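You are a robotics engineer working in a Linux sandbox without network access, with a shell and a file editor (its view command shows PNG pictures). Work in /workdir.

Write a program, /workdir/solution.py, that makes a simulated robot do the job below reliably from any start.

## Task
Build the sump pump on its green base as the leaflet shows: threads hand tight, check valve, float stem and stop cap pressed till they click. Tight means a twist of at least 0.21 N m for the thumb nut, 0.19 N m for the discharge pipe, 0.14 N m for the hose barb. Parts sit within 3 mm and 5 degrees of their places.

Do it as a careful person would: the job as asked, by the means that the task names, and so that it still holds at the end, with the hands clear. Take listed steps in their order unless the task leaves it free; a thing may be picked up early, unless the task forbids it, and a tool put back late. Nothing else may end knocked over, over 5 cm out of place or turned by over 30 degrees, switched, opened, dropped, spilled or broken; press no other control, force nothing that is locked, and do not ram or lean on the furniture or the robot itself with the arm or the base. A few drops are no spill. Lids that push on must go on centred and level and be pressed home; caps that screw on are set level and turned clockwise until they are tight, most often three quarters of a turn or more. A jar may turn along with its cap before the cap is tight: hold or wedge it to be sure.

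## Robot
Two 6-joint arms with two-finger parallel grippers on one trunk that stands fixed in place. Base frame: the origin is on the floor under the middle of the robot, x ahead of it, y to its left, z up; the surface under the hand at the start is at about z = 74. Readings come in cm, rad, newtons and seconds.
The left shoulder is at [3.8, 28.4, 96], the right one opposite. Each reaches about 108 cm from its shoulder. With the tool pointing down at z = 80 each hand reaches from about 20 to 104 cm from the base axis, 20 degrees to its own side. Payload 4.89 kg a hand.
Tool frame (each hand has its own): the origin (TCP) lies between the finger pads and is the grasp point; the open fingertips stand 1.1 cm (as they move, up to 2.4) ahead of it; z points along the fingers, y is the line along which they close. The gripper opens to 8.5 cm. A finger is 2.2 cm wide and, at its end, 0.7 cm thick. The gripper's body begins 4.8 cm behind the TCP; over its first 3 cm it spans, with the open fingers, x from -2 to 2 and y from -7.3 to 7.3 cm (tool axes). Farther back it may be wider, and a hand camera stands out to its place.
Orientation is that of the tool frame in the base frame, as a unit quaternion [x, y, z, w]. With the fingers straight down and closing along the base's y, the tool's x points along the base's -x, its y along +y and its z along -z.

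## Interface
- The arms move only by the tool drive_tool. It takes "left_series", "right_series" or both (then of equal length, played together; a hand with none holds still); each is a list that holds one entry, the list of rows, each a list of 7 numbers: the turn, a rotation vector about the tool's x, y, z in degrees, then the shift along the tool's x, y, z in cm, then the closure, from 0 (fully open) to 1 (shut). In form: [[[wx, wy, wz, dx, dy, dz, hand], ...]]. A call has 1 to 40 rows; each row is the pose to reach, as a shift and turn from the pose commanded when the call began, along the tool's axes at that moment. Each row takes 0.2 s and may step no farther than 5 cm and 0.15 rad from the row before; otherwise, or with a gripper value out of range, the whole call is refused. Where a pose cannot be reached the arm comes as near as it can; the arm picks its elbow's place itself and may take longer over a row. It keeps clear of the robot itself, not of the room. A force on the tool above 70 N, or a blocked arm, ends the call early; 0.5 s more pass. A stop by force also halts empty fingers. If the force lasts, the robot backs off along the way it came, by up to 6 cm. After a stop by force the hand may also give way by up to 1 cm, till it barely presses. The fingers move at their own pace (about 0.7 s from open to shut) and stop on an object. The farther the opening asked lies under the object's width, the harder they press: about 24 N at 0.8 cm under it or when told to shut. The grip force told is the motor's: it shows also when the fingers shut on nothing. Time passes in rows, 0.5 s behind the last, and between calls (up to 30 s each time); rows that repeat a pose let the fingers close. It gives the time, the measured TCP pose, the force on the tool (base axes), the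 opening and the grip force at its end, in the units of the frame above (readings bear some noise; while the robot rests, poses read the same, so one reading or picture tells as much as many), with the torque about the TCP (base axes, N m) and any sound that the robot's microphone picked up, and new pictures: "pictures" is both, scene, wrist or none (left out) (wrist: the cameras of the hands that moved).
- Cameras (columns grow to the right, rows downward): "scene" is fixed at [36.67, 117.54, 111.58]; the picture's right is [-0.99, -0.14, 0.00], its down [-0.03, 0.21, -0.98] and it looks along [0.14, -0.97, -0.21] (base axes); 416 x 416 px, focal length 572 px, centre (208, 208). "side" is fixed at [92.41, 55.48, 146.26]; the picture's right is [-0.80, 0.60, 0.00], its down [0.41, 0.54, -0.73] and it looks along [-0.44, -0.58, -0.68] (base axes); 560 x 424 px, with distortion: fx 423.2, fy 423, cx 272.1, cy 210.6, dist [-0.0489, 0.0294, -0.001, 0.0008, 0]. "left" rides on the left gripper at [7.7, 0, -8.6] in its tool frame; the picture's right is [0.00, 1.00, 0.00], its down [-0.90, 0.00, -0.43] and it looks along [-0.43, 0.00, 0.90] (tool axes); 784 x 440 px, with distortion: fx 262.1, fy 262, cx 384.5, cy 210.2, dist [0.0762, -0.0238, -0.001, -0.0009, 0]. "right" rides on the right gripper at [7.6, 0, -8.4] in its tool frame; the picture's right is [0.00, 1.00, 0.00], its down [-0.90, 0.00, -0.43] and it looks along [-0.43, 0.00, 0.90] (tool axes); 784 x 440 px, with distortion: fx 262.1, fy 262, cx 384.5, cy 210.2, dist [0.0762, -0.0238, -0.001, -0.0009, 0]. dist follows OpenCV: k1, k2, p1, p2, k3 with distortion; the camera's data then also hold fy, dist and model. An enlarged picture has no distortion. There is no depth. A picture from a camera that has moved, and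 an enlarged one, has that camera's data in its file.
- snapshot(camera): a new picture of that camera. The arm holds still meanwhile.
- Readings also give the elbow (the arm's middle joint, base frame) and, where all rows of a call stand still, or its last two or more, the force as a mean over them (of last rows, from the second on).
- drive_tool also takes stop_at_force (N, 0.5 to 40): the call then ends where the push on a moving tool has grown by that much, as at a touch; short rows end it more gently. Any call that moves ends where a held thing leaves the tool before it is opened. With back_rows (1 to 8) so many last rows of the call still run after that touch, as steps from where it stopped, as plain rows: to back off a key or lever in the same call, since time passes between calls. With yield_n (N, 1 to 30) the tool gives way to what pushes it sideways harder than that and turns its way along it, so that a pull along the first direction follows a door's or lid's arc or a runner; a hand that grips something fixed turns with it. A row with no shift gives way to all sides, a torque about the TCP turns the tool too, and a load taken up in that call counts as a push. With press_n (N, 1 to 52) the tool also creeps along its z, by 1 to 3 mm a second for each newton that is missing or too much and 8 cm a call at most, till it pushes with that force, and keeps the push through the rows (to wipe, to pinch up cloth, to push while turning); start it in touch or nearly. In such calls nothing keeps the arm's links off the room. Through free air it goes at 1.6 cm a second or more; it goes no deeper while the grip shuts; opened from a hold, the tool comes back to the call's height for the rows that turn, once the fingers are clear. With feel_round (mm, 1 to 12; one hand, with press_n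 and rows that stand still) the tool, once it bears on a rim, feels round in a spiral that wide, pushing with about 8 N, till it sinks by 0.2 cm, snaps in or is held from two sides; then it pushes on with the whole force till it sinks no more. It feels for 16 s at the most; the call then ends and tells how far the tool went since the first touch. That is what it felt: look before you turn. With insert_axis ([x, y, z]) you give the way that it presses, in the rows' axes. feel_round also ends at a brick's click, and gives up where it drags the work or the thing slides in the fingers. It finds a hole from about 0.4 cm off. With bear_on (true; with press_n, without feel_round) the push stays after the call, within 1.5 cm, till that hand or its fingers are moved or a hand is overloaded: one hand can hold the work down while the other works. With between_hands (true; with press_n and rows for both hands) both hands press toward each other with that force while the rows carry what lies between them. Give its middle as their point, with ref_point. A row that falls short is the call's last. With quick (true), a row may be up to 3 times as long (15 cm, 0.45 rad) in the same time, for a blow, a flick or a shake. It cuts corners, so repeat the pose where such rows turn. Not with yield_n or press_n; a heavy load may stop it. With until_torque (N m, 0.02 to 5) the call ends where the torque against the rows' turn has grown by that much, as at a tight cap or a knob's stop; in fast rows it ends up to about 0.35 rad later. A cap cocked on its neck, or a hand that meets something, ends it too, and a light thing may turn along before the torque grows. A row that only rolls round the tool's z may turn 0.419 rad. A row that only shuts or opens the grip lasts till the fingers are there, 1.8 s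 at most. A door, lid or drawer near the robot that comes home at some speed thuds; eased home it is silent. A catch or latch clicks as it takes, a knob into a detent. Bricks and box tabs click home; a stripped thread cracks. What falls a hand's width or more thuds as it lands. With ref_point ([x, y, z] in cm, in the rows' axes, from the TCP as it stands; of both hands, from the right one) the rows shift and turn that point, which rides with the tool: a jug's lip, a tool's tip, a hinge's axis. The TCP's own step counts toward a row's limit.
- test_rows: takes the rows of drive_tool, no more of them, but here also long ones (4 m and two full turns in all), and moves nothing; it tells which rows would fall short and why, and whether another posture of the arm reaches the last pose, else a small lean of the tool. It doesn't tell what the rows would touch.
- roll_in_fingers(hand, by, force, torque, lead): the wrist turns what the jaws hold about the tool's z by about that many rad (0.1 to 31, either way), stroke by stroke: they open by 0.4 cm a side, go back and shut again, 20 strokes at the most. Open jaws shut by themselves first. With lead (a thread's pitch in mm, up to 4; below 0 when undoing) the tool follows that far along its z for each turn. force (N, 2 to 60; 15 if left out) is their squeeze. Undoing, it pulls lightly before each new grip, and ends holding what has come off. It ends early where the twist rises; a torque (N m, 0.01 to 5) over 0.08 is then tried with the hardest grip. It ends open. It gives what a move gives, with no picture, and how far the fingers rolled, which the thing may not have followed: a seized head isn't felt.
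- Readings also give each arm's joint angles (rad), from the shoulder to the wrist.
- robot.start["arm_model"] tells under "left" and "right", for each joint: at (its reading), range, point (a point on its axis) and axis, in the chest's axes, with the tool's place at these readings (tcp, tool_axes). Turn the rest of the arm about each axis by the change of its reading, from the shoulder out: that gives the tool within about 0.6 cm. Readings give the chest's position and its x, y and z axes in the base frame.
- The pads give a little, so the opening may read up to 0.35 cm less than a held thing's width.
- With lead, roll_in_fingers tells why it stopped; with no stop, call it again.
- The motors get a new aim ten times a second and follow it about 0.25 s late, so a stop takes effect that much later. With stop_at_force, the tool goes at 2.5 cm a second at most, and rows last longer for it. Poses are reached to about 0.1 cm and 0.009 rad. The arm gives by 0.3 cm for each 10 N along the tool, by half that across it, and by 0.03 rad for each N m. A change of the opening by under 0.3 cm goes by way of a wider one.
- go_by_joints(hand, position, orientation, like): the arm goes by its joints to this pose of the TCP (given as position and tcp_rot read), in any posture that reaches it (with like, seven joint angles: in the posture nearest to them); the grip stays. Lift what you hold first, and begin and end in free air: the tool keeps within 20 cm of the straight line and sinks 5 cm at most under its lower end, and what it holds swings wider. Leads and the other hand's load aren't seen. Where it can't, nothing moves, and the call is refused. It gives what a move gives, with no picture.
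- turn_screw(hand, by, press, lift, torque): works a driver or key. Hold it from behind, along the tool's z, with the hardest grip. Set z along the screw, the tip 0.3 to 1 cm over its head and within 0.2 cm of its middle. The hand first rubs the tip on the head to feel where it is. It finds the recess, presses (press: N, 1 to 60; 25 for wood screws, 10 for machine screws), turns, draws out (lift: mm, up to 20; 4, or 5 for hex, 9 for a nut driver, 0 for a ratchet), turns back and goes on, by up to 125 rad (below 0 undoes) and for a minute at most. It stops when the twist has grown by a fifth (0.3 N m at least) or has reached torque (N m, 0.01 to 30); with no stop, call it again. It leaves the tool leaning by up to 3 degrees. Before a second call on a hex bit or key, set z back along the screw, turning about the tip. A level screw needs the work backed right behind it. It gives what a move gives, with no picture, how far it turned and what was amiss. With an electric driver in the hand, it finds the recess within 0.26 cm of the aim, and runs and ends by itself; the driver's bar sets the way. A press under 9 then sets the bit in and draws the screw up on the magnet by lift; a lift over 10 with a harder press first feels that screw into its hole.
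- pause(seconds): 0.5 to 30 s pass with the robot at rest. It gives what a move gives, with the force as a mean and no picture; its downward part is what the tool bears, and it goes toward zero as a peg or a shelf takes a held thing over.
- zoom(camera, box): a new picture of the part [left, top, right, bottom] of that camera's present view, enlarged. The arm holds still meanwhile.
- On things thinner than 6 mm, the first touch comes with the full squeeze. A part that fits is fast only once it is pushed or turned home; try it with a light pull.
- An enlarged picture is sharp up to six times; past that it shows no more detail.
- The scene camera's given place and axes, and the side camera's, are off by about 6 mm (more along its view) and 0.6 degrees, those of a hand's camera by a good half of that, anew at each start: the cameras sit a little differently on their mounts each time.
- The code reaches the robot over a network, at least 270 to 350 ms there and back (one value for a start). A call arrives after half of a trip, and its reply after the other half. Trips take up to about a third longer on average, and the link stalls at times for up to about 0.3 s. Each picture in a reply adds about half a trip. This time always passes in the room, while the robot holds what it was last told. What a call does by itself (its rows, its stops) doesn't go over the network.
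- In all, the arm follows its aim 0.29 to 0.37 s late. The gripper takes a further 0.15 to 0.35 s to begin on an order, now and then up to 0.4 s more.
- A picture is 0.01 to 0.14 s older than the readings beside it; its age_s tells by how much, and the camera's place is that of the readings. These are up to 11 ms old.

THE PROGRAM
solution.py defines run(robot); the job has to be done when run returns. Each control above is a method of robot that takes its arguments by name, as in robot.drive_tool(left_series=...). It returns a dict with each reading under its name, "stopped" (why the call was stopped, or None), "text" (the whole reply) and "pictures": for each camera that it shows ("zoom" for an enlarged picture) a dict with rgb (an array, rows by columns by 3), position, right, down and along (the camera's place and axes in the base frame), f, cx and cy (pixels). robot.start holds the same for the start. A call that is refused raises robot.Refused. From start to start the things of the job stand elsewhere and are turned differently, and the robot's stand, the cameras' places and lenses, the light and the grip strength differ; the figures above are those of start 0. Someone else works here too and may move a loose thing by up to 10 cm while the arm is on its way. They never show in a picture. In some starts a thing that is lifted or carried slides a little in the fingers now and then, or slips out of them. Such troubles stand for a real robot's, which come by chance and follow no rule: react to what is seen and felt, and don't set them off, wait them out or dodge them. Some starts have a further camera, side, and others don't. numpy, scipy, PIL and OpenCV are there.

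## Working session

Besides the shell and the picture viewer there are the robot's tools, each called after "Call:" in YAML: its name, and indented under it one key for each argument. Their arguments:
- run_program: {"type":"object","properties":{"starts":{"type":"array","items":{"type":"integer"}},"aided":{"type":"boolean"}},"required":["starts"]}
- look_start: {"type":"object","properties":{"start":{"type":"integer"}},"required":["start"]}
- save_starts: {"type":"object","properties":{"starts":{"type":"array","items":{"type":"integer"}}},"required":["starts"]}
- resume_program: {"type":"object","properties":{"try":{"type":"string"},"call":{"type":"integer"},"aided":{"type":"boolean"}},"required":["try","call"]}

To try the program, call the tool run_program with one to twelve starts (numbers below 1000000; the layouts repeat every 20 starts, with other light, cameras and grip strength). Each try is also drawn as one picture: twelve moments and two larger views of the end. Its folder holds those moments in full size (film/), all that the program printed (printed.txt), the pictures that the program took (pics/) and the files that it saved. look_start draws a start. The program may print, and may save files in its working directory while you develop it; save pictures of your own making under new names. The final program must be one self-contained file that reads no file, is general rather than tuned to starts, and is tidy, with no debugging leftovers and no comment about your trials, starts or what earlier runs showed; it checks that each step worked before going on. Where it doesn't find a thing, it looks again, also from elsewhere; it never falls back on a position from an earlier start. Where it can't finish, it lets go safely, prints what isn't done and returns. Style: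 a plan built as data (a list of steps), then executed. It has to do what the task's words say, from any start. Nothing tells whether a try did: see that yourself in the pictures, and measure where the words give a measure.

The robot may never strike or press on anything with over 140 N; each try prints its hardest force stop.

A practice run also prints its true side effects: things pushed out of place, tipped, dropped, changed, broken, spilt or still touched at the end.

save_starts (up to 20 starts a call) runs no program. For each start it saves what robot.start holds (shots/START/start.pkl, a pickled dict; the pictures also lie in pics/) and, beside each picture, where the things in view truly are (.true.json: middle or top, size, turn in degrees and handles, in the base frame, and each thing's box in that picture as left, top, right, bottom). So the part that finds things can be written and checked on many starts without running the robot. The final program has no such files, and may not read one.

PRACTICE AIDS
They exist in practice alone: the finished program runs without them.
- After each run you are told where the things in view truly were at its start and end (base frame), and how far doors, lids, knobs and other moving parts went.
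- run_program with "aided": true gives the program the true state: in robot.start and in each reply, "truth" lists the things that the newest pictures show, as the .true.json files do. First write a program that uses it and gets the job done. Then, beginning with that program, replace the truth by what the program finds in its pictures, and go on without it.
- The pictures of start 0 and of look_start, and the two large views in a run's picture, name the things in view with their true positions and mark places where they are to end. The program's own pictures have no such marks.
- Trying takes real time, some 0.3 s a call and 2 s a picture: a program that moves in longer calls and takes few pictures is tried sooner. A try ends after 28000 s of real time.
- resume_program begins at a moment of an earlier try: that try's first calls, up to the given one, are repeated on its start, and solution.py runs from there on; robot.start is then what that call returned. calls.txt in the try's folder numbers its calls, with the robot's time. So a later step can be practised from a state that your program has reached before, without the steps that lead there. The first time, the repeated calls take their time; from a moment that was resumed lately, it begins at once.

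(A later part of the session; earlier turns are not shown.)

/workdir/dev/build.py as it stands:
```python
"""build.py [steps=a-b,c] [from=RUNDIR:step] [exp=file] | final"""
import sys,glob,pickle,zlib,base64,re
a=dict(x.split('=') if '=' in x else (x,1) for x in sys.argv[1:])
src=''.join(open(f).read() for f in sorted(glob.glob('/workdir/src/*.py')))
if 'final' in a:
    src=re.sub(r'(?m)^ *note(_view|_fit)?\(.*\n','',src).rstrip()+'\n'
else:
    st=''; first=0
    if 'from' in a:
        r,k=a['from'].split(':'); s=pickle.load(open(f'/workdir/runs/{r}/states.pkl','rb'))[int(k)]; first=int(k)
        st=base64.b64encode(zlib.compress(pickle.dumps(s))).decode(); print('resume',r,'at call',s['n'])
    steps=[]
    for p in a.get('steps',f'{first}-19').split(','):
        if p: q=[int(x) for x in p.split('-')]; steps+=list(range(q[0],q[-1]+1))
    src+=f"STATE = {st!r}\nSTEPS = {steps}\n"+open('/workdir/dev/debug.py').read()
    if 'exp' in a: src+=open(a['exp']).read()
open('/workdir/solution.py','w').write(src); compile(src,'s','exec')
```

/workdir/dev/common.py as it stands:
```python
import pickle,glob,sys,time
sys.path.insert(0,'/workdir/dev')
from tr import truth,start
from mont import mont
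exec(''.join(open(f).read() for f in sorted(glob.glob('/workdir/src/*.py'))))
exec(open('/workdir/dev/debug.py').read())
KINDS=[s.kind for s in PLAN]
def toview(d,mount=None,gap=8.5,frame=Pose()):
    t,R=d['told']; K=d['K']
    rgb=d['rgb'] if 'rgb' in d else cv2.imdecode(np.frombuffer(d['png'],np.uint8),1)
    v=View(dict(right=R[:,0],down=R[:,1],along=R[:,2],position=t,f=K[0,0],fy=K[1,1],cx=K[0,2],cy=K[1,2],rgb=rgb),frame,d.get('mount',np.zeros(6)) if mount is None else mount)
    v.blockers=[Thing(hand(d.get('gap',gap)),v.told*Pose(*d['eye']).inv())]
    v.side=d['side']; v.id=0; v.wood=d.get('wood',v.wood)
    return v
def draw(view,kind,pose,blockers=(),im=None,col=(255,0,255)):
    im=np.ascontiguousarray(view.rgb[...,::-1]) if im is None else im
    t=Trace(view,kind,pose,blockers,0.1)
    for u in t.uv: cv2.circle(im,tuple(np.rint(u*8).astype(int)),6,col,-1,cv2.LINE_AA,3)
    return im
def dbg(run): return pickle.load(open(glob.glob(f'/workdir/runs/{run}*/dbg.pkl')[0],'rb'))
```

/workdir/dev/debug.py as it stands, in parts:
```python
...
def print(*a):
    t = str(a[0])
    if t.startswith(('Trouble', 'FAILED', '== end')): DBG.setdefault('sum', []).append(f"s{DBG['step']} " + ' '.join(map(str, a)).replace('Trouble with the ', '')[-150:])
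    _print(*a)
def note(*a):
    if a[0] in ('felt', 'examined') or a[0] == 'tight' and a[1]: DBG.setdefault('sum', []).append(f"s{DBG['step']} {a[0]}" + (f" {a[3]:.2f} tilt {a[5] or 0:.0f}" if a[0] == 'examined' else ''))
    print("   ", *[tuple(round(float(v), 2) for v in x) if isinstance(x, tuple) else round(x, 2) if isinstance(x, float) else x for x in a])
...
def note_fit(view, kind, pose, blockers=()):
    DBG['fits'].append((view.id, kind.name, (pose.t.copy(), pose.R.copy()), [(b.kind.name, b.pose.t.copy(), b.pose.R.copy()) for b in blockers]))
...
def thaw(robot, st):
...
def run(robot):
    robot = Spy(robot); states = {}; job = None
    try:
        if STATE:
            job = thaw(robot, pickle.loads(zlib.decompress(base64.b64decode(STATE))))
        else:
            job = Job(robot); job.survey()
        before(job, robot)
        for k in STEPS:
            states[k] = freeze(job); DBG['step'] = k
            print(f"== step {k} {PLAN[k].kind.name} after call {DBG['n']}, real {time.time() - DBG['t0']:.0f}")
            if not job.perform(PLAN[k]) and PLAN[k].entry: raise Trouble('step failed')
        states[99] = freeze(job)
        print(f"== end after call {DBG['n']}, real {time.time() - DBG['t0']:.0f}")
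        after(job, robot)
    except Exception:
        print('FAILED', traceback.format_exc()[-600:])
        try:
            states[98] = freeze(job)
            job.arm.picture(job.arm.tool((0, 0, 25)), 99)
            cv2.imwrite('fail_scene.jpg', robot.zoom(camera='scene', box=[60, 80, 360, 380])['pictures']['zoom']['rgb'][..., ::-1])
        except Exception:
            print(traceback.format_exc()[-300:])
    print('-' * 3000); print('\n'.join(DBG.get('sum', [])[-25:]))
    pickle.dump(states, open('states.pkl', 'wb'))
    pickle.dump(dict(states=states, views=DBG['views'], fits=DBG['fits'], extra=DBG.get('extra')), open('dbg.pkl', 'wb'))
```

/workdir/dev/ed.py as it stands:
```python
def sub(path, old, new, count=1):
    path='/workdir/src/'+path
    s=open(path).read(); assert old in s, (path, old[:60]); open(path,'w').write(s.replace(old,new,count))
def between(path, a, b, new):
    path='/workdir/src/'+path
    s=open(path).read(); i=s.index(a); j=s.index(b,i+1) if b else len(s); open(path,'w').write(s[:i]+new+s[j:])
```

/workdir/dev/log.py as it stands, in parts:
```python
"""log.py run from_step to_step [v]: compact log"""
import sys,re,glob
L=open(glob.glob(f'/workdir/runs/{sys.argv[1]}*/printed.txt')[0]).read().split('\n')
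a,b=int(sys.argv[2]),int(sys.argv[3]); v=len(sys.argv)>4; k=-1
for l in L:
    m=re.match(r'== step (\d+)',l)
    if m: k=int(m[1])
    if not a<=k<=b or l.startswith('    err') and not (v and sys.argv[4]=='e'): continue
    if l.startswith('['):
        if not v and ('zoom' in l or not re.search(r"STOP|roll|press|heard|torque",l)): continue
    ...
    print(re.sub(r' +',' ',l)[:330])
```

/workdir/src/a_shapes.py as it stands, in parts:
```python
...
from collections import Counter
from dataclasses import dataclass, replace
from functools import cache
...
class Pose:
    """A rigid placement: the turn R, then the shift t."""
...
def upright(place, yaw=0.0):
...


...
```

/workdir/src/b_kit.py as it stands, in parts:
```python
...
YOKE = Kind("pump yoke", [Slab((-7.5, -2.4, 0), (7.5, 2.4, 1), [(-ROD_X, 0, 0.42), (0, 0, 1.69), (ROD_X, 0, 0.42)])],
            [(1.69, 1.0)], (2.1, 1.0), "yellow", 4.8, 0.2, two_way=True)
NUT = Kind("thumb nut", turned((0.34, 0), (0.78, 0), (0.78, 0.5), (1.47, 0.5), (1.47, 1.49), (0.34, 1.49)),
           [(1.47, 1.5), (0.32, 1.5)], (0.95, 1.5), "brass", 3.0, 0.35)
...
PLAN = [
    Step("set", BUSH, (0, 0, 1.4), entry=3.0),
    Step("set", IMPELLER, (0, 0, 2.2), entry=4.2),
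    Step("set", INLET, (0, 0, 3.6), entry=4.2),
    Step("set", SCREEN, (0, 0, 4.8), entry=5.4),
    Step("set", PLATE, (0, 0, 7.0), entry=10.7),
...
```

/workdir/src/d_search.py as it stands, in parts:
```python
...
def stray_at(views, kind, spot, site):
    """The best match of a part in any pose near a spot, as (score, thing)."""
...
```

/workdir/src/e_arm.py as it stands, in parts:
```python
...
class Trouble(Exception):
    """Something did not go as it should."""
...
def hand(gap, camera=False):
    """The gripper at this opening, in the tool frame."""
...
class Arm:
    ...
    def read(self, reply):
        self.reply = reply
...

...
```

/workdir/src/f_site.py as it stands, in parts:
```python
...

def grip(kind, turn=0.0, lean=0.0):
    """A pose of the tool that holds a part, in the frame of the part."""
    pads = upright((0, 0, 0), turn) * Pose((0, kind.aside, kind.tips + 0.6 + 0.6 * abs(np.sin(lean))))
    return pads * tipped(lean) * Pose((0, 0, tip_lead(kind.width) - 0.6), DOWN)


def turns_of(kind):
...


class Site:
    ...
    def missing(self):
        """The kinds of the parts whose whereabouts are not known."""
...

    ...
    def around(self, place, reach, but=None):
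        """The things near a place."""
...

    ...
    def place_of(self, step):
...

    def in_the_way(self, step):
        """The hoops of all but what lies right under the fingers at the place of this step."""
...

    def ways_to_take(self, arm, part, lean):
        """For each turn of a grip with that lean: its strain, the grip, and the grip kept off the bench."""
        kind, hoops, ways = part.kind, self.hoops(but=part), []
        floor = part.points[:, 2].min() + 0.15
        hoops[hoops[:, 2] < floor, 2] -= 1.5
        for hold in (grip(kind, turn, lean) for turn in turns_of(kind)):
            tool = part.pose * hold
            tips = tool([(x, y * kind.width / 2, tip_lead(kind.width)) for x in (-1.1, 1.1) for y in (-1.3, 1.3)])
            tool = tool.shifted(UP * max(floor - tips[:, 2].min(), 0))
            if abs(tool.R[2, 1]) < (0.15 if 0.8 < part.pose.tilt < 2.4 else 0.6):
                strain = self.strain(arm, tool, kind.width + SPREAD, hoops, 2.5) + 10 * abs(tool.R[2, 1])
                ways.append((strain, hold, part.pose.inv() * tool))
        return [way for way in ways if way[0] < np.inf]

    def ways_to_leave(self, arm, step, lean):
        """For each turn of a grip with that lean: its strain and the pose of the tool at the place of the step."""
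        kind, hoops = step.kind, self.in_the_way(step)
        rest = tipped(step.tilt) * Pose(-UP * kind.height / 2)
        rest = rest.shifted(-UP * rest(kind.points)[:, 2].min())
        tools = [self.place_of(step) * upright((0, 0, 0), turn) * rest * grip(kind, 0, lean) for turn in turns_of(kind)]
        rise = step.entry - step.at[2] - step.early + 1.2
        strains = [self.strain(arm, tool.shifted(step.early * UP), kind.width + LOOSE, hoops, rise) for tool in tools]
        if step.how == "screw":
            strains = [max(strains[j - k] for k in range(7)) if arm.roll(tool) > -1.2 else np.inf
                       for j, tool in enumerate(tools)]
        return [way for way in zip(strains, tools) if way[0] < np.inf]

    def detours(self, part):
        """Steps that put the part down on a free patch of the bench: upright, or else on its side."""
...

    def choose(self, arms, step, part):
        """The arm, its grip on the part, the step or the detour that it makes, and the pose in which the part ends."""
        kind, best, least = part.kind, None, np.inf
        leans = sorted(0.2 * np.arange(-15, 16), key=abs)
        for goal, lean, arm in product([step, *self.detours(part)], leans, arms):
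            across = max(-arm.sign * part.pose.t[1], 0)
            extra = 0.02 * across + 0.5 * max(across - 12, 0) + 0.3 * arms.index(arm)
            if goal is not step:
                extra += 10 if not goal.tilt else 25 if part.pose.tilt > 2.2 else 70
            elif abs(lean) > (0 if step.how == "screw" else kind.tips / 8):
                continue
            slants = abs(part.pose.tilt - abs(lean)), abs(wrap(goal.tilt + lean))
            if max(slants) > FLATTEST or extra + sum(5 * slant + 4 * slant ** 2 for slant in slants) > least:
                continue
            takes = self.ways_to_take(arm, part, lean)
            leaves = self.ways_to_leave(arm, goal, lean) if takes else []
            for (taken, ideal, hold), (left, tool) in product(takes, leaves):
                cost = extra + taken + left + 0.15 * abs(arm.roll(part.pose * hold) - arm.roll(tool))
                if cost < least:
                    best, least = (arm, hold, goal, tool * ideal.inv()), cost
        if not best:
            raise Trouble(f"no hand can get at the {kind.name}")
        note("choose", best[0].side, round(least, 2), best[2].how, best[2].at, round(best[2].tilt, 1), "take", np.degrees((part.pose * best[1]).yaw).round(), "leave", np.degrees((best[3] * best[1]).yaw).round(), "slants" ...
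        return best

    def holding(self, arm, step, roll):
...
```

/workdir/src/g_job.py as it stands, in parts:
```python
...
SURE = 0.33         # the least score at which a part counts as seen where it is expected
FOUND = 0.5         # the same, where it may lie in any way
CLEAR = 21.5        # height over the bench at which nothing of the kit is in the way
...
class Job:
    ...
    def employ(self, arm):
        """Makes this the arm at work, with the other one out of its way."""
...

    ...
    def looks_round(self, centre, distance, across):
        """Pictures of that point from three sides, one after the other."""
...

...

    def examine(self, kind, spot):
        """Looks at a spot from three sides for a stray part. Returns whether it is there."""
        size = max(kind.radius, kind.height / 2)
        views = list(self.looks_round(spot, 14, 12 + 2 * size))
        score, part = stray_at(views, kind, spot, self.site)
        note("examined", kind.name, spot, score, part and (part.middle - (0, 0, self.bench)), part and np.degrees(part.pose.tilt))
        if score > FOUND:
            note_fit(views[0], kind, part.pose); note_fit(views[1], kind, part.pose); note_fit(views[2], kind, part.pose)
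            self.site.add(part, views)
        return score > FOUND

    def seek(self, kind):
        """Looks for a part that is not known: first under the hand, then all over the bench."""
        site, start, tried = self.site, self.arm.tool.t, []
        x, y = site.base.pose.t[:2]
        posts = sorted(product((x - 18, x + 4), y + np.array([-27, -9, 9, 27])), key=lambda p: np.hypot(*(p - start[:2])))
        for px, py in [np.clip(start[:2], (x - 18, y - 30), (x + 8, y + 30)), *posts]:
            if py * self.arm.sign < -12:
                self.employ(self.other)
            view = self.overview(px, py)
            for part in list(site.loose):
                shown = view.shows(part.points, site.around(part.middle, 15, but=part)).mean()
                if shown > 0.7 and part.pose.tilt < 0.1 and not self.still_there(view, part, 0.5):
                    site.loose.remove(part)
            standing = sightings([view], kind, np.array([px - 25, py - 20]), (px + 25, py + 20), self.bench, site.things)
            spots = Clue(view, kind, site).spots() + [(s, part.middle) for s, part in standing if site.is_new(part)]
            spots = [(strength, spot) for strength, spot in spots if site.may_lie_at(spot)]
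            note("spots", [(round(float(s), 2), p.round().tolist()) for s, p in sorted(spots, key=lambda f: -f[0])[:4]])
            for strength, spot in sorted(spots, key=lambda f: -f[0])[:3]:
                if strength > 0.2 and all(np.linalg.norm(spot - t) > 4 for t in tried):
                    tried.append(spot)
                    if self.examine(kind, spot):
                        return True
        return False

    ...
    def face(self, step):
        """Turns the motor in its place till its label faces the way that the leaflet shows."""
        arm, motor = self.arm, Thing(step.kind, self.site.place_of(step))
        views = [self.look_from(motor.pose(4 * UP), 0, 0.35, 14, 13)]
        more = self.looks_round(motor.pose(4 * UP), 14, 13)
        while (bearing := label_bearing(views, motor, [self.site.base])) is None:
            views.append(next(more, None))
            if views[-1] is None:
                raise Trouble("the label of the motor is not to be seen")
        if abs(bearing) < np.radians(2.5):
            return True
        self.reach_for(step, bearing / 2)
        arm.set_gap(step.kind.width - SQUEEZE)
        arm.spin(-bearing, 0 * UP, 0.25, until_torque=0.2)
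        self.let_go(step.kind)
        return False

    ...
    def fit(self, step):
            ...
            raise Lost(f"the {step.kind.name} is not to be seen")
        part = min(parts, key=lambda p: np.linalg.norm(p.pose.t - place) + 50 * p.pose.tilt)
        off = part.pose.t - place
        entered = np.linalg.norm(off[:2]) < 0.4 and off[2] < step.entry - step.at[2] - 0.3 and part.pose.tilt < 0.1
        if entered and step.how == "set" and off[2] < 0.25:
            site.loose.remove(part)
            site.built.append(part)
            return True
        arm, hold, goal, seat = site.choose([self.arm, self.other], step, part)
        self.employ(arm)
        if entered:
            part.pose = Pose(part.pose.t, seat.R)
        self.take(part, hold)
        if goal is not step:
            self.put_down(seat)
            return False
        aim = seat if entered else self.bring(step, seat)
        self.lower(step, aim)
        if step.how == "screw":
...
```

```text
-------------------------------------------------------------------------------------------------------------------------------------------------------------------------------------------------------------------------------------------------------------------------------------------------------------------------------------------------------------------------------------------------------------------------------------------------------------------------------------------------------------------------------------------------------------------------------------------------------------------------------------------------------------------------------------------------------------------------------------------------------------------------------------------------------------------------------------------------------------------------------------------------------------------------------------------------------------------------------------------------------------------------------------------------------------------------------------------------------------------------------------------------------------------------------------------------------------------------------------------------------------------------------------------------------------------------------------------------------------------------------------------------------------------------------------------------------------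------------------------------------------------------------------------------------------------------------------------------------------------------------------------------------------------------------------------------------------------------------------------------------------------------------------------------------------------------------------------------------------------------------------------------------------------------------------------------------------------------------------------------------------------------------------------------------------------------------------------------------------------------------------------------------------------------------------------------------------------------------------------------------------------------------------------------------------------------------------------------------------------------------------------------------------------------------------------------------------------------------------------------------------------
s10 tight
s11 tight
s12 tight
s15 tight
s19 felt
s19 == end after call 487, real 3018

start 54: the program ran to its end; ended at 1237 s after 516 calls; force stops 0; side effects: none; picture: runs/024_start54/film.png
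truly, at the start (base frame, cm): thrust bush middle [49.6, 2.1, 74.4], turned -45.0 degrees; impeller middle [43.7, 13.7, 78.2], turned -81.0 degrees; inlet plate middle [56.1, 27.9, 75.3], turned -89.0 degrees; intake screen middle [42.1, 25.8, 75.4], turned -95.0 degrees; seal plate middle [71.1, 26.2, 75.4], turned -71.0 degrees; shaft seal middle [56.8, 19.4, 74.6], turned 137.0 degrees; pump motor middle [46.8, -19.0, 79.0], turned -70.0 degrees; pump yoke middle [41.6, -1.3, 74.5], turned -1.0 degrees; float spacer middle [83.2, -17.7, 75.5], turned 50.0 degrees; float middle [35.8, -27.0, 76.5], turned 20.0 degrees; thumb nut middle [66.9, -16.1, 74.7], turned -162.0 degrees; thumb nut middle [74.3, 6.0, 74.7], turned 171.0 degrees; discharge pipe middle [56.7, -16.8, 78.2], turned 79.0 degrees; check valve middle [53.9, -29.2, 77.0], turned -125.0 degrees; hose barb middle [75.1, -10.3, 76.5], turned -11.0 degrees; float stem middle [64.1, -28.3, 82.3], turned -93.0 degrees
truly, at the end (base frame, cm): thrust bush middle [62.4, 0.5, 75.8], turned -30.0 degrees; impeller middle [62.5, 0.5, 80.4], turned -96.0 degrees; inlet plate middle [62.4, 0.5, 78.8], turned -104.0 degrees; intake screen middle [62.5, 0.5, 80.2], turned -139.0 degrees; seal plate middle [62.4, 0.5, 82.3], turned -101.0 degrees; shaft seal middle [62.5, 0.5, 82.9], turned 120.0 degrees; pump motor middle [62.5, 0.5, 87.3], turned -90.0 degrees; pump yoke middle [62.4, 0.6, 90.3], turned -90.0 degrees; float spacer middle [62.5, 10.3, 78.9], turned 71.0 degrees; float middle [62.5, 10.2, 82.9], turned 49.0 degrees; thumb nut middle [68.5, 0.5, 91.5], turned 85.0 degrees; thumb nut middle [56.5, 0.5, 91.6], turned -154.0 degrees; discharge pipe middle [62.5, -9.3, 81.7], turned 94.0 degrees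; check valve middle [62.5, -9.3, 86.9], turned -111.0 degrees; hose barb middle [62.5, -9.3, 91.2], turned 3.0 degrees; float stem middle [62.5, 10.3, 82.9], turned -63.0 degrees
------------------------------------------------------------------------------------------------------------------------------------------------------------------------------------------------------------------------------------------------------------------------------------------------------------------------------------------------------------------------------------------------------------------------------------------------------------------------------------------------------------------------------------------------------------------------------------------------------------------------------------------------------------------------------------------------------------------------------------------------------------------------------------------------------------------------------------------------------------------------------------------------------------------------------------------------------------------------------------------------------------------------------------------------------------------------------------------------------------------------------------------------------------------------------------------------------------------------------------------------------------------------------------------------------------------------------------------------------------------------------------------------------------------------------------------------------------------------------------------------------------------------------------------------------------------------------------------------------------------------------------------------------------------------------------------------------------------------------------------------------------------------------------------------------------------------------------------------------------------------------------------------------------------------------------------------------------------------------------------------------------------------------------------------------------------------------------------------------------------------------------------------------------------------------------------------------------------------------------------------------------------------------------------------------------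----------------------------------------------------------------------------------------------------------------------
s10 tight
s11 tight
s12 tight
s13 check valve: the check valve was not where it had been
s13 examined 0.75 tilt 0
s15 tight
s19 == end after call 515, real 3236

start 55: the program ran to its end; ended at 1242 s after 521 calls; force stops 0; side effects: none; picture: runs/024_start55/film.png
truly, at the start (base frame, cm): thrust bush middle [70.0, 6.3, 74.4], turned 170.0 degrees; impeller middle [42.6, 10.1, 78.2], turned -73.0 degrees; inlet plate middle [51.3, 22.1, 75.3], turned -84.0 degrees; intake screen middle [38.3, 21.8, 75.4], turned 163.0 degrees; seal plate middle [65.2, 18.8, 75.4], turned -92.0 degrees; shaft seal middle [50.3, 12.5, 74.6], turned -48.0 degrees; pump motor middle [38.5, -19.9, 79.0], turned -87.0 degrees; pump yoke middle [38.5, -3.6, 74.5], turned 6.0 degrees; float spacer middle [47.8, -34.0, 75.5], turned -69.0 degrees; float middle [36.0, -29.9, 76.5], turned -77.0 degrees; thumb nut middle [46.2, -1.2, 74.7], turned 138.0 degrees; thumb nut middle [49.0, -21.9, 74.7], turned -11.0 degrees; discharge pipe middle [70.8, -20.0, 78.2], turned 16.0 degrees; check valve middle [57.2, -23.2, 77.0], turned 149.0 degrees; hose barb middle [70.0, -8.8, 76.5], turned 27.0 degrees; float stem middle [65.4, -28.6, 82.3], turned -92.0 degrees
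truly, at the end (base frame, cm): thrust bush middle [57.5, -4.6, 75.8], turned 170.0 degrees; impeller middle [57.5, -4.5, 80.4], turned -88.0 degrees; inlet plate middle [57.5, -4.5, 78.8], turned -114.0 degrees; intake screen middle [57.5, -4.5, 80.2], turned -136.0 degrees; seal plate middle [57.5, -4.6, 82.3], turned -122.0 degrees; shaft seal middle [57.5, -4.6, 82.9], turned -62.0 degrees; pump motor middle [57.4, -4.5, 87.3], turned -92.0 degrees; pump yoke middle [57.5, -4.4, 90.3], turned -90.0 degrees; float spacer middle [57.5, 5.3, 78.9], turned -18.0 degrees; float middle [57.6, 5.2, 82.9], turned -32.0 degrees; thumb nut middle [51.5, -4.5, 91.5], turned -12.0 degrees; thumb nut middle [63.5, -4.5, 91.5], turned -94.0 degrees; discharge pipe middle [57.5, -14.3, 81.7], turned 36.0 degrees; check valve middle [57.5, -14.3, 86.9], turned 132.0 degrees; hose barb middle [57.5, -14.3, 91.2], turned 25.0 degrees; float stem middle [57.5, 5.3, 82.9], turned -62.0 degrees
-----------------------------------------------------------------------------------------------------------------------------------------------------------------------------------------------------------------------------------------------------------------------------------------------------------------------------------------------------------------------------------------------------------------------------------------------------------------------------------------------------------------------------------------------------------------------------------------------------------------------------------------------------------------------------------------------------------------------------------------------------------------------------------------------------------------------------------------------------------------------------------------------------------------------------------------------------------------------------------------------------------------------------------------------------------------------------------------------------------------------------------------------------------------------------------------------------------------------------------------------------------------------------------------------------------------------------------------------------------------------------------------------------------------------------------------------------------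-----------------------------------------------------------------------------------------------------------------------------------------------------------------------------------------------------------------------------------------------------------------------------------------------------------------------------------------------------------------------------------------------------------------------------------------------------------------------------------------------------------------------------------------------------------------------------------------------------------------------------------------------------------------------------------------------------------------------------------------------------------------------------------------------------------------------------------------------------------------------------------------------------------------------------------------------------------------------------------------------------------------------------------------------------------
s10 tight
s11 tight
s12 tight
s15 tight
s19 == end after call 520, real 3175

start 56: the program ran to its end; ended at 1446 s after 575 calls; force stops 0; side effects: none; picture: runs/024_start56/film.png
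truly, at the start (base frame, cm): thrust bush middle [61.0, 28.8, 74.4], turned -40.0 degrees; impeller middle [39.7, 23.8, 78.2], turned 170.0 degrees; inlet plate middle [59.6, 37.9, 75.3], turned -89.0 degrees; intake screen middle [42.8, 36.9, 75.4], turned -88.0 degrees; seal plate middle [71.7, 29.6, 75.4], turned -90.0 degrees; shaft seal middle [37.1, -4.5, 74.6], turned 72.0 degrees; pump motor middle [49.0, -6.9, 79.0], turned -89.0 degrees; pump yoke middle [42.0, 10.5, 74.5], turned 0.0 degrees; float spacer middle [74.1, 0.3, 75.5], turned -90.0 degrees; float middle [44.2, -16.5, 76.5], turned 163.0 degrees; thumb nut middle [49.6, 11.9, 74.7], turned -93.0 degrees; thumb nut middle [58.7, -4.7, 74.7], turned -25.0 degrees; discharge pipe middle [51.1, 23.6, 78.2], turned -75.0 degrees; check valve middle [53.1, -18.1, 77.0], turned -33.0 degrees; hose barb middle [75.2, -8.5, 76.5], turned -35.0 degrees; float stem middle [65.0, -13.3, 82.3], turned -71.0 degrees
truly, at the end (base frame, cm): thrust bush middle [62.5, 10.5, 75.8], turned -26.0 degrees; impeller middle [62.5, 10.5, 80.4], turned 155.0 degrees; inlet plate middle [62.4, 10.5, 78.8], turned -101.0 degrees; intake screen middle [62.5, 10.5, 80.2], turned -147.0 degrees; seal plate middle [62.5, 10.5, 82.3], turned -119.0 degrees; shaft seal middle [62.5, 10.6, 82.9], turned 71.0 degrees; pump motor middle [62.5, 10.6, 87.3], turned -88.0 degrees; pump yoke middle [62.4, 10.6, 90.3], turned 90.0 degrees; float spacer middle [62.5, 20.3, 78.9], turned -104.0 degrees; float middle [62.5, 20.3, 82.9], turned -166.0 degrees; thumb nut middle [56.5, 10.5, 91.5], turned 102.0 degrees; thumb nut middle [68.5, 10.5, 91.5], turned 106.0 degrees; discharge pipe middle [62.5, 0.7, 81.7], turned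 -105.0 degrees; check valve middle [62.5, 0.7, 86.9], turned -20.0 degrees; hose barb middle [62.5, 0.7, 91.2], turned -23.0 degrees; float stem middle [62.5, 20.3, 82.9], turned -161.0 degrees
---------------------------------------------------------------------------------------------------------------------------------------------------------------------------------------------------------------------------------------------------------------------------------------------------------------------------------------------------------------------------------------------------------------------------------------------------------------------------------------------------------------------------------------------------------------------------------------------------------------------------------------------------------------------------------------------------------------------------------------------------------------------------------------------------------------------------------------------------------------------------------------------------------------------------------------------------------------------------------------------------------------------------------------------------------------------------------------------------------------------------------------------------------------------------------------------------------------------------------------------------------------------------------------------------------------------------------------------------------------------------------------------------------------------------------------------------------------------------------------------------------------------------------------------------------------------------------------------------------------------------------------------------------------------------------------------------------------------------------------------------------------------------------------------------------------------------------------------------------------------------------------------------------------------------------------------------------------------------------------------------------------------------------------------------------------------------------------------------------------------------------------------------------------------------------------------------------------------------------------------------------------------------------------------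--------------------------------------------------------------------------------------------------------------------
s9 felt
s10 tight
s11 tight
s12 tight
s15 tight
s16 float stem: the float stem slipped out of the fingers
s16 examined 0.86 tilt 90
s17 felt
s19 == end after call 574, real 3494

start 57: the program ran to its end; ended at 1309 s after 525 calls; force stops 0; side effects: none; picture: runs/024_start57/film.png
truly, at the start (base frame, cm): thrust bush middle [53.0, 12.0, 74.4], turned 18.0 degrees; impeller middle [40.7, 8.6, 78.2], turned 76.0 degrees; inlet plate middle [52.8, 21.4, 75.3], turned -91.0 degrees; intake screen middle [39.0, 21.8, 75.4], turned -100.0 degrees; seal plate middle [66.1, 19.4, 75.4], turned -99.0 degrees; shaft seal middle [44.6, -8.7, 74.6], turned -4.0 degrees; pump motor middle [35.5, -20.9, 79.0], turned 9.0 degrees; pump yoke middle [37.8, -5.1, 74.5], turned 1.0 degrees; float spacer middle [71.8, -2.6, 75.5], turned 157.0 degrees; float middle [38.5, -31.3, 76.5], turned -52.0 degrees; thumb nut middle [67.2, -20.4, 74.7], turned -51.0 degrees; thumb nut middle [43.7, -19.6, 74.7], turned 105.0 degrees; discharge pipe middle [51.1, -20.3, 78.2], turned -170.0 degrees; check valve middle [77.8, -29.3, 77.0], turned -125.0 degrees; hose barb middle [70.5, -9.0, 76.5], turned -71.0 degrees; float stem middle [61.2, -29.5, 82.3], turned -80.0 degrees
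truly, at the end (base frame, cm): thrust bush middle [57.4, -4.5, 75.8], turned -12.0 degrees; impeller middle [57.5, -4.5, 80.4], turned 61.0 degrees; inlet plate middle [57.5, -4.5, 78.8], turned -121.0 degrees; intake screen middle [57.5, -4.5, 80.2], turned -115.0 degrees; seal plate middle [57.4, -4.5, 82.3], turned -129.0 degrees; shaft seal middle [57.4, -4.5, 82.9], turned -2.0 degrees; pump motor middle [57.4, -4.5, 87.3], turned -89.0 degrees; pump yoke middle [57.5, -4.5, 90.3], turned -90.0 degrees; float spacer middle [57.5, 5.3, 78.9], turned 128.0 degrees; float middle [57.4, 5.2, 82.9], turned -7.0 degrees; thumb nut middle [63.5, -4.5, 91.5], turned -137.0 degrees; thumb nut middle [51.5, -4.5, 91.5], turned 155.0 degrees; discharge pipe middle [57.5, -14.3, 81.7], turned -154.0 degrees; check valve middle [57.5, -14.3, 86.9], turned -111.0 degrees; hose barb middle [57.5, -14.3, 91.2], turned -72.0 degrees; float stem middle [57.5, 5.3, 82.9], turned -49.0 degrees
---------------------------------------------------------------------------------------------------------------------------------------------------------------------------------------------------------------------------------------------------------------------------------------------------------------------------------------------------------------------------------------------------------------------------------------------------------------------------------------------------------------------------------------------------------------------------------------------------------------------------------------------------------------------------------------------------------------------------------------------------------------------------------------------------------------------------------------------------------------------------------------------------------------------------------------------------------------------------------------------------------------------------------------------------------------------------------------------------------------------------------------------------------------------------------------------------------------------------------------------------------------------------------------------------------------------------------------------------------------------------------------------------------------------------------------------------------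--------------------------------------------------------------------------------------------------------------------------------------------------------------------------------------------------------------------------------------------------------------------------------------------------------------------------------------------------------------------------------------------------------------------------------------------------------------------------------------------------------------------------------------------------------------------------------------------------------------------------------------------------------------------------------------------------------------------------------------------------------------------------------------------------------------------------------------------------------------------------------------------------------------------------------------------------------------
s3 intake screen: the intake screen was not where it had been
s3 examined 0.51 tilt 0
s10 tight
s11 tight
s12 tight
s15 tight
s17 felt
s19 == end after call 524, real 3258
```

```bash
cd /workdir; for a in "46 10" "46 19" "51 9" "51 12" "53 19" "56 9" "56 17" "57 17"; do set -- $a; echo "== $a"; python3 dev/log.py 024_start$1 $2 $2 | grep -E "in hand|seat|over|lowered|felt|pressed|pushed|inspect" | tr '\n' '|' | cut -c1-420; echo; done; for a in "46 0" "57 3" "49 5" "51 0"; do set -- $a; echo "== $a"; python3 dev/log.py 024_start$1 $2 $2 | grep -E "stray|examined|rival|look|Trouble|spots" | head -24 | cut -c1-150; done
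```

```text
== 46 10
 in hand [0.92 0.84] moved [-0.05 -0.01 0.08 0.06]| seat 0.57 28 [-0.01 0.12 0. ]| over [ 0.01 -0.01 2.1 ]| lowered [-0.05 0.11 1.45]| felt [0. 0.15 0.46]| inspect 0.83 [0. 0.02 0.06] 1.7|

== 46 19
 in hand [0.92 0.81] moved [0.02 0. 0.01 0.44]| seat 0.0 0 [0. 0. 0.]| over [0.06 0.05 1.6 ]| lowered [-0.08 0.04 0.94]| felt [-0.2 0.1 -0.06]| inspect 0.85 [-0.2 0.04 -0.03] 0.22|s10 felt|s19 felt|

== 51 9
 in hand [1.06 0.86] moved [-0.09 -0.01 0.11 -0.08]| seat 0.71 253 [ 0. -0. 0.]| over [-0. -0.08 2.09]| lowered [0.1 0. 1.62]| felt [0.02 0.04 0.56]| inspect 0.86 [-0.01 -0.03 0.12] 0.13|

== 51 12
 in hand [0.55 0.71] moved [ 0.02 -0.01 0.22 0.03]| seat 0.69 299 [0.04 0.07 0. ]| over [0.03 0.02 1.61]| lowered [-0.05 -0.05 0.91]| felt [-0.03 -0.04 0.9 ]| lowered [-0.03 -0.04 0.9 ]| felt [-0.02 -0.04 0.9 ]| in hand [0.67 0.76] moved [-0.03 0.03 0.25 -0.36]| inspect 0.81 [-0.03 0.02 0.06] 0.07|

== 53 19
 in hand [0.95 0.77] moved [-0.06 -0. 0.1 0.24]| seat 0.0 0 [0. 0. 0.]| over [-0.03 -0.05 1.6 ]| lowered [-0.08 0.03 0.92]| felt [-0.14 0.13 -0.07]| inspect 0.86 [-0.12 0.07 -0.02] 0.3|s19 felt|

== 56 9
 in hand [0.93 0.8 ] moved [ 0.03 0. -0.01 -0.18]| seat 0.71 213 [-0. 0.06 0. ]| over [-0. -0.06 2.15]| lowered [0.02 0.02 1.57]| felt [-0.01 0.04 0.55]| inspect 0.85 [-0.03 -0.02 0.09] 0.14|

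== 56 17
 in hand [0.84 0.9 ] moved [ 0.05 0.04 -0.08 0.79]| seat 0.7 302 [-0.02 -0.03 0. ]| over [ 0.01 -0.01 13.49]| lowered [ 0.13 0.01 12.78]| felt [ 0.1 -0.02 4.75]| inspect 0.93 [-0.04 0.11 0.41] 0.59| inspect 0.7 [-0. -0.03 0.02] 0.5|

== 57 17
 in hand [1.03 0.93] moved [ 0.08 0.03 -0.06 0.56]| seat 0.7 366 [-0.11 0.01 0. ]| over [ 0.03 0.01 13.5 ]| lowered [ 0.07 0.03 12.69]| felt [ 0.07 -0.01 4.66]| inspect 0.89 [-0.15 0.22 0.77] 0.09| inspect 0.81 [-0.08 0.01 -0. ] 0.22|

== 46 0
 look thrust bush 0.75 0.75 [0.01 0.18 0. ]
 look thrust bush 0.09 0.24 [-0.12 -0.16 0. ]
Trouble with the thrust bush: the thrust bush was not where it had been
 look hose barb 0.61 0.61 [-0.17 0.19 0. ]
 look thumb nut 0.48 0.52 [-0.09 0.15 0. ]
 look stop cap 0.54 0.54 [-0.17 0.15 0. ]
 look pump yoke 0.76 0.76 [ 0.1 -0.09 0. ]
 look float spacer 0.53 0.53 [-0.11 0.13 0. ]
 look thumb nut 0.58 0.58 [ 0.03 -0.06 0. ]
 spots [(0.56, [63.0, -13.0, 74.0]), (0.54, [63.0, -14.0, 75.0]), (0.39, [36.0, -11.0, 76.0]), (0.2, [32.0, -7.0, 75.0])]
 stray 0.52 0.52 0.81 0.0
 stray 0.54 0.54 0.82 0.0
 stray 0.35 0.35 0.7 33.18
 stray 0.51 0.51 0.82 0.0
 stray 0.39 0.39 0.66 49.99
 stray 0.53 0.53 0.8 0.0
 stray 0.52 0.52 0.79 0.0
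 stray 0.52 0.52 0.82 0.0
 stray 0.27 0.27 0.49 65.8
 stray 0.28 0.28 0.59 66.54
 stray 0.29 0.29 0.76 71.03
 stray 0.37 0.37 0.74 16.71
 stray 0.5 0.5 0.76 0.0
 stray 0.31 0.31 0.58 67.85
== 57 3
 look intake screen 0.61 0.61 [0.03 0.05 0. ]
 look intake screen 0.07 0.12 [-0.3 0.29 0. ]
Trouble with the intake screen: the intake screen was not where it had been
 look seal plate 0.71 0.71 [0.07 0.01 0. ]
 spots [(0.83, [41.0, 16.0, 75.0]), (0.66, [45.0, 33.0, 75.0]), (0.12, [38.0, 19.0, 75.0])]
 stray 0.5 0.59 0.2 0.0
 stray 0.51 0.61 0.19 0.0
 stray 0.36 0.46 0.14 6.37
 stray 0.26 0.34 0.11 17.32
 stray 0.23 0.33 0.06 16.67
 stray 0.17 0.32 -0.12 26.7
 examined intake screen [41.09 16.32 75.29] 0.51 [41.04 16.29 1.43] 0.0
 look intake screen 0.65 0.65 [-0. 0.02 0. ]
 look intake screen 0.61 0.61 [-0. -0. 0.]
 look intake screen 0.59 0.61 [ 0.01 -0.03 0. ]
== 49 5
 look shaft seal 0.55 0.55 [ 0.06 -0.37 0. ]
 look shaft seal 0.51 0.51 [0.16 0.09 0. ]
 rival 0.87
Trouble with the shaft seal: something else was taken for the shaft seal
 look pump motor 0.85 0.89 [0.06 0.05 0. ]
 look float spacer 0.66 0.66 [0.04 0.05 0. ]
 look pump yoke 0.87 0.87 [ 0.01 -0.06 0. ]
 look thumb nut 0.63 0.64 [ 0.07 -0.09 0. ]
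 look hose barb 0.62 0.63 [0.05 0.07 0. ]
 spots [(0.72, [45.0, -6.0, 75.0]), (0.6, [32.0, 4.0, 75.0]), (0.56, [31.0, 5.0, 74.0]), (0.37, [45.0, -6.0, 74.0])]
 stray 0.46 0.46 0.7 0.0
 stray 0.32 0.35 0.26 89.09
 stray 0.26 0.26 0.53 86.45
 stray 0.26 0.3 0.22 89.26
 stray 0.32 0.32 0.49 77.02
 stray 0.33 0.33 0.53 81.83
 stray 0.34 0.34 0.63 86.94
 stray 0.36 0.36 0.76 67.07
 stray 0.34 0.34 0.76 60.64
 stray 0.34 0.36 0.31 63.2
 stray 0.39 0.39 0.79 57.08
 stray 0.41 0.41 0.74 55.5
 stray 0.42 0.42 0.52 67.93
 stray 0.34 0.34 0.72 63.56
== 51 0
 look pump motor 0.86 0.86 [ 0.05 -0.01 0. ]
 look check valve 0.75 0.75 [ 0.03 -0.02 0. ]
 look float 0.75 0.75 [0.02 0.01 0. ]
 look thumb nut 0.73 0.73 [ 0.04 -0. 0. ]
 look thumb nut 0.6 0.6 [ 0.04 -0.03 0. ]
 look hose barb 0.64 0.64 [ 0.06 -0. 0. ]
 look stop cap 0.58 0.58 [ 0.06 -0.04 0. ]
 look float spacer 0.49 0.49 [ 0.08 -0.07 0. ]
 spots [(0.74, [54.0, -32.0, 78.0]), (0.4, [55.0, -34.0, 75.0]), (0.27, [32.0, -12.0, 78.0]), (0.26, [57.0, -21.0, 78.0])]
 stray 0.76 0.76 0.57 0.0
 stray 0.26 0.26 0.42 180.0
 stray 0.76 0.76 0.57 0.0
 stray 0.35 0.35 0.44 180.0
 examined discharge pipe [ 53.6 -32.28 78.19] 0.76 [ 53.55 -32.2 4.28] 0.0
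 look thrust bush 0.69 0.69 [-0.08 0.03 0. ]
 look thrust bush 0.91 0.91 [-0.03 0.04 0. ]
 rival 0.77
 look thrust bush 0.87 0.87 [ 0.15 -0.08 0. ]
```

View /workdir/runs/024_start56/film.png

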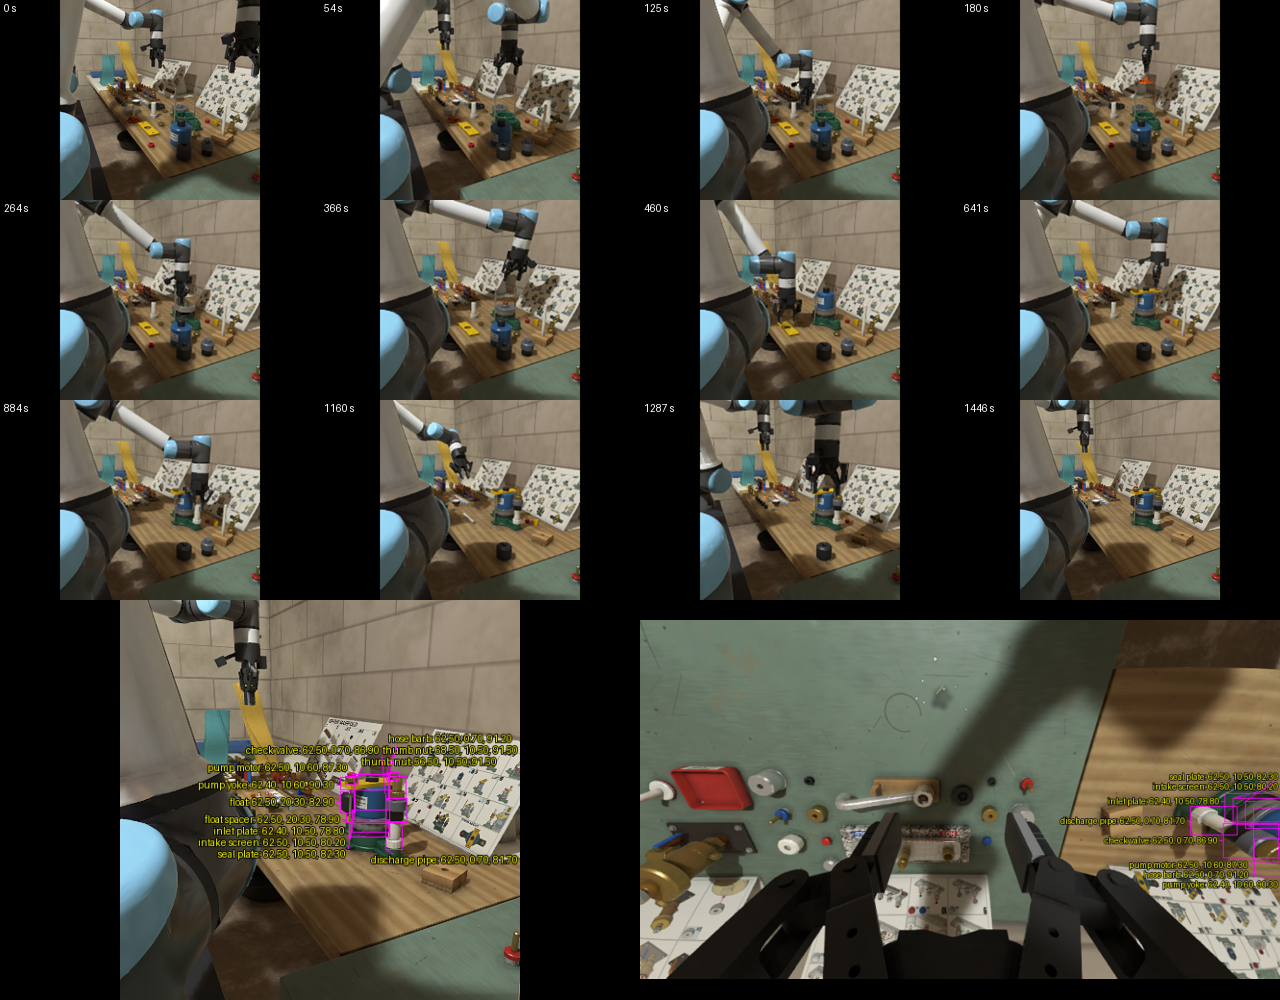

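```bash
cd /workdir; grep -l crack runs/02[134]_*/printed.txt; grep -h -o "heard: [a-z, ]*" runs/02[34]_*/printed.txt | sort | uniq -c; for s in 46 47 48 49 50 51 53 54 55 56 57; do echo -n "$s: "; python3 dev/log.py 024_start$s 7 7 | grep label | awk '{printf "%s(%s) ", $3, $2}'; echo; done
cat > /tmp/e.py <<'EOF'
exec(open('dev/ed.py').read())
sub('f_site.py','''def grip(kind, turn=0.0, lean=0.0):
    """A pose of the tool that holds a part, in the frame of the part."""
    pads = upright((0, 0, 0), turn) * Pose((0, kind.aside,''','''def grip(kind, turn=0.0, lean=0.0, along=0.0):
    """A pose of the tool that holds a part, in the frame of the part."""
    pads = upright((0, 0, 0), turn) * Pose((along, kind.aside,''')
sub('f_site.py','''    def ways_to_take(self, arm, part, lean):
        """For each turn of a grip with that lean:''','''    def ways_to_take(self, arm, part, lean, along):
        """For each turn of such a grip:''')
sub('f_site.py','grip(kind, turn, lean) for turn in turns_of(kind)):','grip(kind, turn, lean, along) for turn in turns_of(kind)):')
sub('f_site.py','''    def ways_to_leave(self, arm, step, lean):
        """For each turn of a grip with that lean:''','''    def ways_to_leave(self, arm, step, lean, along):
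        """For each turn of such a grip:''')
sub('f_site.py','''        tools = [self.place_of(step) * upright((0, 0, 0), turn) * rest * grip(kind, 0, lean) for turn in turns_of(kind)]
''','''        hold = rest * grip(kind, 0, lean, along)
        tools = [self.place_of(step) * upright((0, 0, 0), turn) * hold for turn in turns_of(kind)]
''')
between('f_site.py','    def choose(','            across = max','''    def choose(self, arms, part, steps):
        """The arm, its grip on the part, the step or detour that it makes, and the pose in which the part ends."""
        kind, best, least = part.kind, None, np.inf
        leans, alongs = sorted(0.2 * np.arange(-15, 16), key=abs), (0, -4.5, 4.5) if kind is YOKE else (0,)
        for goal, lean, along, arm in product(steps + self.detours(part), leans, alongs, arms):
''')
sub('f_site.py','''0.3 * arms.index(arm)
            if goal is not step:''','''0.3 * arms.index(arm) + abs(along)
            if goal.how == "aside":''')
sub('f_site.py','''            elif abs(lean) > (0 if step.how == "screw" else kind.tips / 8):''','''            elif along or abs(lean) > (0 if goal.how == "screw" else kind.tips / 8):''')
sub('f_site.py','self.ways_to_take(arm, part, lean)','self.ways_to_take(arm, part, lean, along)')
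sub('f_site.py','self.ways_to_leave(arm, goal, lean)','self.ways_to_leave(arm, goal, lean, along)')
sub('f_site.py','''        if not best:
            raise Trouble(f"no hand can get at the {kind.name}")
        note("choose", best[0].side,''','''        note("choose", kind.name, *([best[0].side,''')
sub('f_site.py','''self.in_the_way(best[2])))
        return best
''','''self.in_the_way(best[2]))] if best else []))
        return best

    def next_move(self, arms, step, part):
        """The part and how to move it; if no hand can get at it, a loose neighbour and how to put that aside."""
        def hindrance(other):
            without = copy(self)
            without.loose = [t for t in self.loose if t is not other]
            return not without.choose(arms, part, [step]), np.linalg.norm(other.middle - part.middle)

        if way := self.choose(arms, part, [step]):
            return part, *way
        for other in sorted((t for t in self.around(part.middle, 10, but=part) if t in self.loose), key=hindrance):
            if way := self.choose(arms, other, []):
                return other, *way
        raise Trouble(f"no hand can get at the {part.kind.name}")
''')
sub('a_shapes.py','from dataclasses','from copy import copy\nfrom dataclasses')
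sub('g_job.py','arm, hold, goal, seat = site.choose([self.arm, self.other], step, part)\n        self.employ(arm)\n        if entered:','part, arm, hold, goal, seat = site.next_move([self.arm, self.other], step, part)\n        self.employ(arm)\n        if entered and goal is step:')
sub('g_job.py','FOUND = 0.5  ','FOUND = 0.42 ')
between('g_job.py','    def examine(','        note("examined"','''    def examine(self, kind, spot):
        """Looks at a spot from three sides for a stray part of that kind's colour. Returns whether one is there."""
        views = list(self.looks_round(spot, 14, 12 + max(2 * kind.radius, kind.height)))
        kinds = [other for other in dict.fromkeys(self.site.missing()) if other.colour == kind.colour]
        score, part = max((stray_at(views, other, spot, self.site) for other in kinds), key=lambda f: f[0])
''')
sub('g_job.py','note("examined", kind.name,','note("examined", part and part.kind.name,')
sub('g_job.py','note_fit(views[0], kind, part.pose); note_fit(views[1], kind, part.pose); note_fit(views[2], kind, part.pose)','note_fit(views[0], part.kind, part.pose); note_fit(views[1], part.kind, part.pose); note_fit(views[2], part.kind, part.pose)')
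sub('g_job.py','''"""Looks for a part that is not known: first under the hand, then all over the bench."""''','''"""Looks for a part that is not known, first under the hand. Returns whether it, or one like it, turned up."""''')
EOF
python3 /tmp/e.py; cat > dev/t_block.py <<'EOF'
exec(open('/workdir/dev/common.py').read())
D=dbg('024_start52'); job=thaw(None,D['states'][98]); site=job.site
yoke=next(t for t in site.loose if t.kind is YOKE); print(yoke.pose.t,np.degrees(yoke.pose.yaw))
def go():
    t0=time.time()
    try:
        part,arm,hold,goal,seat=site.next_move(job.arms,PLAN[8],yoke); print('->',part.kind.name,arm.side,goal.how,hold.t,seat.t,round(time.time()-t0,1))
    except Trouble as e: print(e,round(time.time()-t0,1))
go()
nut=[t for t in site.loose if t.kind is NUT]
for t,p in zip(nut,((53.5,-2.8),(53.5,-7.2))): t.pose=Pose((*p,74))
go()
for t,p in zip(nut,((40,20),(40,28))): t.pose=Pose((*p,74))
for dx in (-14,-12,-10.5):
    yoke.pose=upright(site.base.pose((dx,0,0)),np.pi/2); go()
for dy in (16,-16):
    yoke.pose=upright(site.base.pose((0,dy,0)),0); go()
EOF
python3 dev/t_block.py | cut -c1-200
```

```text
     49 heard: snap
46: -180(0.0) -164(7.33) -5(31.39) 3(31.15) 1(31.75) 
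47: 0(32.51) 
48: 113(0.0) -115(25.19) 0(32.74) 
49: 91(2.1) 91(2.1) 92(10.06) 4(32.43) 0(32.56) 
50: 13(30.38) 1(31.7) 
51: -3(32.05) 0(31.25) 
53: -180(0.0) 115(0.0) 112(1.44) 113(26.25) -2(33.15) 
54: 35(21.5) 0(32.57) 
55: 14(29.19) 6(31.98) -1(32.52) 
56: 18(30.44) -3(33.54) 1(33.55) 
57: -180(0.0) 115(0.0) 115(1.28) 114(23.02) 0(32.41) 
[48.92 -4.92 74.  ] -82.44387756136142
    choose pump yoke left 14.81 aside (2.0, 24.0, 0.0) 0 take -82.0 leave 0.0 slants 0.0 0.0 slack 25.5 22.6 room 2.5 2.5
-> pump yoke left aside [4.5  0.   2.31] [69.5  24.42 74.  ] 0.9
    choose pump yoke left 25.05 aside (8.0, 24.0, 0.0) 0 take -82.0 leave 0.0 slants 0.4 0.4 slack 40.9 34.8 room 0.66 2.5
-> pump yoke left aside [-5.09  0.    2.52] [75.5  24.42 74.  ] 2.7
    choose pump yoke left 14.95 aside (-2.0, 24.0, 0.0) 0 take -90.0 leave 0.0 slants 0.0 0.0 slack 26.7 26.5 room 2.07 2.5
-> pump yoke left aside [-4.5   0.    2.31] [65.5  24.42 74.  ] 1.9
    choose pump yoke left 19.46 aside (-2.0, 24.0, 0.0) 0 take -90.0 leave 0.0 slants 0.2 0.2 slack 21.5 21.2 room 0.95 2.5
-> pump yoke left aside [-4.8   0.    2.44] [65.5  24.42 74.  ] 4.5
    choose pump yoke left 22.89 aside (-2.0, 24.0, 0.0) 0 take -90.0 leave 0.0 slants 0.4 0.4 slack 16.5 15.7 room 0.8 2.5
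-> pump yoke left aside [-5.09  0.    2.52] [65.5  24.42 74.  ] 6.0
    choose pump yoke left 8.27 set (0.0, 0.0, 15.8) 0 take -0.0 leave 0.0 slants 0.0 0.0 slack 26.3 15.5 room 0.59 2.5
-> pump yoke left set [0.   0.   2.31] [67.5   0.42 89.8 ] 0.1
    choose pump yoke right 23.75 aside (-16.0, -12.0, 0.0) 0 take -0.0 leave 0.0 slants 0.4 0.4 slack 11.3 24.6 room 0.69 2.5
-> pump yoke right aside [5.09 0.   2.52] [ 51.5  -11.58  74.  ] 3.7
```

```bash
cd /workdir; cat > /tmp/e.py <<'EOF'
exec(open('dev/ed.py').read())
sub('g_job.py','np.radians(2.5)','np.radians(1.5)')
s=open('dev/debug.py').read()
s=s.replace("print('-' * 3000)","print(' ' * 3000 + '.')").replace("traceback.format_exc()[-600:]","traceback.format_exc()[-900:]")
open('dev/debug.py','w').write(s)
EOF
python3 /tmp/e.py; cat > dev/t_block2.py <<'EOF'
exec(open('/workdir/dev/common.py').read())
D=dbg('024_start52'); job=thaw(None,D['states'][98]); site=job.site
P={t.kind.name:t for t in site.loose}
nuts=[t for t in site.loose if t.kind is NUT]
def go(step,p):
    t0=time.time()
    try:
        part,arm,hold,goal,seat=site.next_move(job.arms,step,p); print('->',part.kind.name,arm.side,goal.how,hold.t,seat.t,round(time.time()-t0,1))
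    except Trouble as e: print(e,round(time.time()-t0,1))
c=np.array([50,15,74.]); nuts[0].pose=Pose(c)
for n,d in (('check valve',(4,0,0)),('float',(-2,3.8,0)),('discharge pipe',(-1.5,-3.1,0))): P[n].pose=Pose(c+d)
go(PLAN[9],nuts[0])
EOF
python3 dev/t_block2.py | cut -c1-200; python3 dev/build.py from=024_start52:98 steps=8-9
```

```text
    choose thumb nut
    choose thumb nut
    choose thumb nut
    choose thumb nut
    choose check valve left 10.15 aside (-6.0, 20.0, 0.0) 0 take -0.0 leave 0.0 slants 0.0 0.0 slack 37.7 33.2 room 2.2 2.5
-> check valve left aside [0.   0.   4.64] [61.5  20.42 74.  ] 45.6
resume 024_start52 at call 241
```

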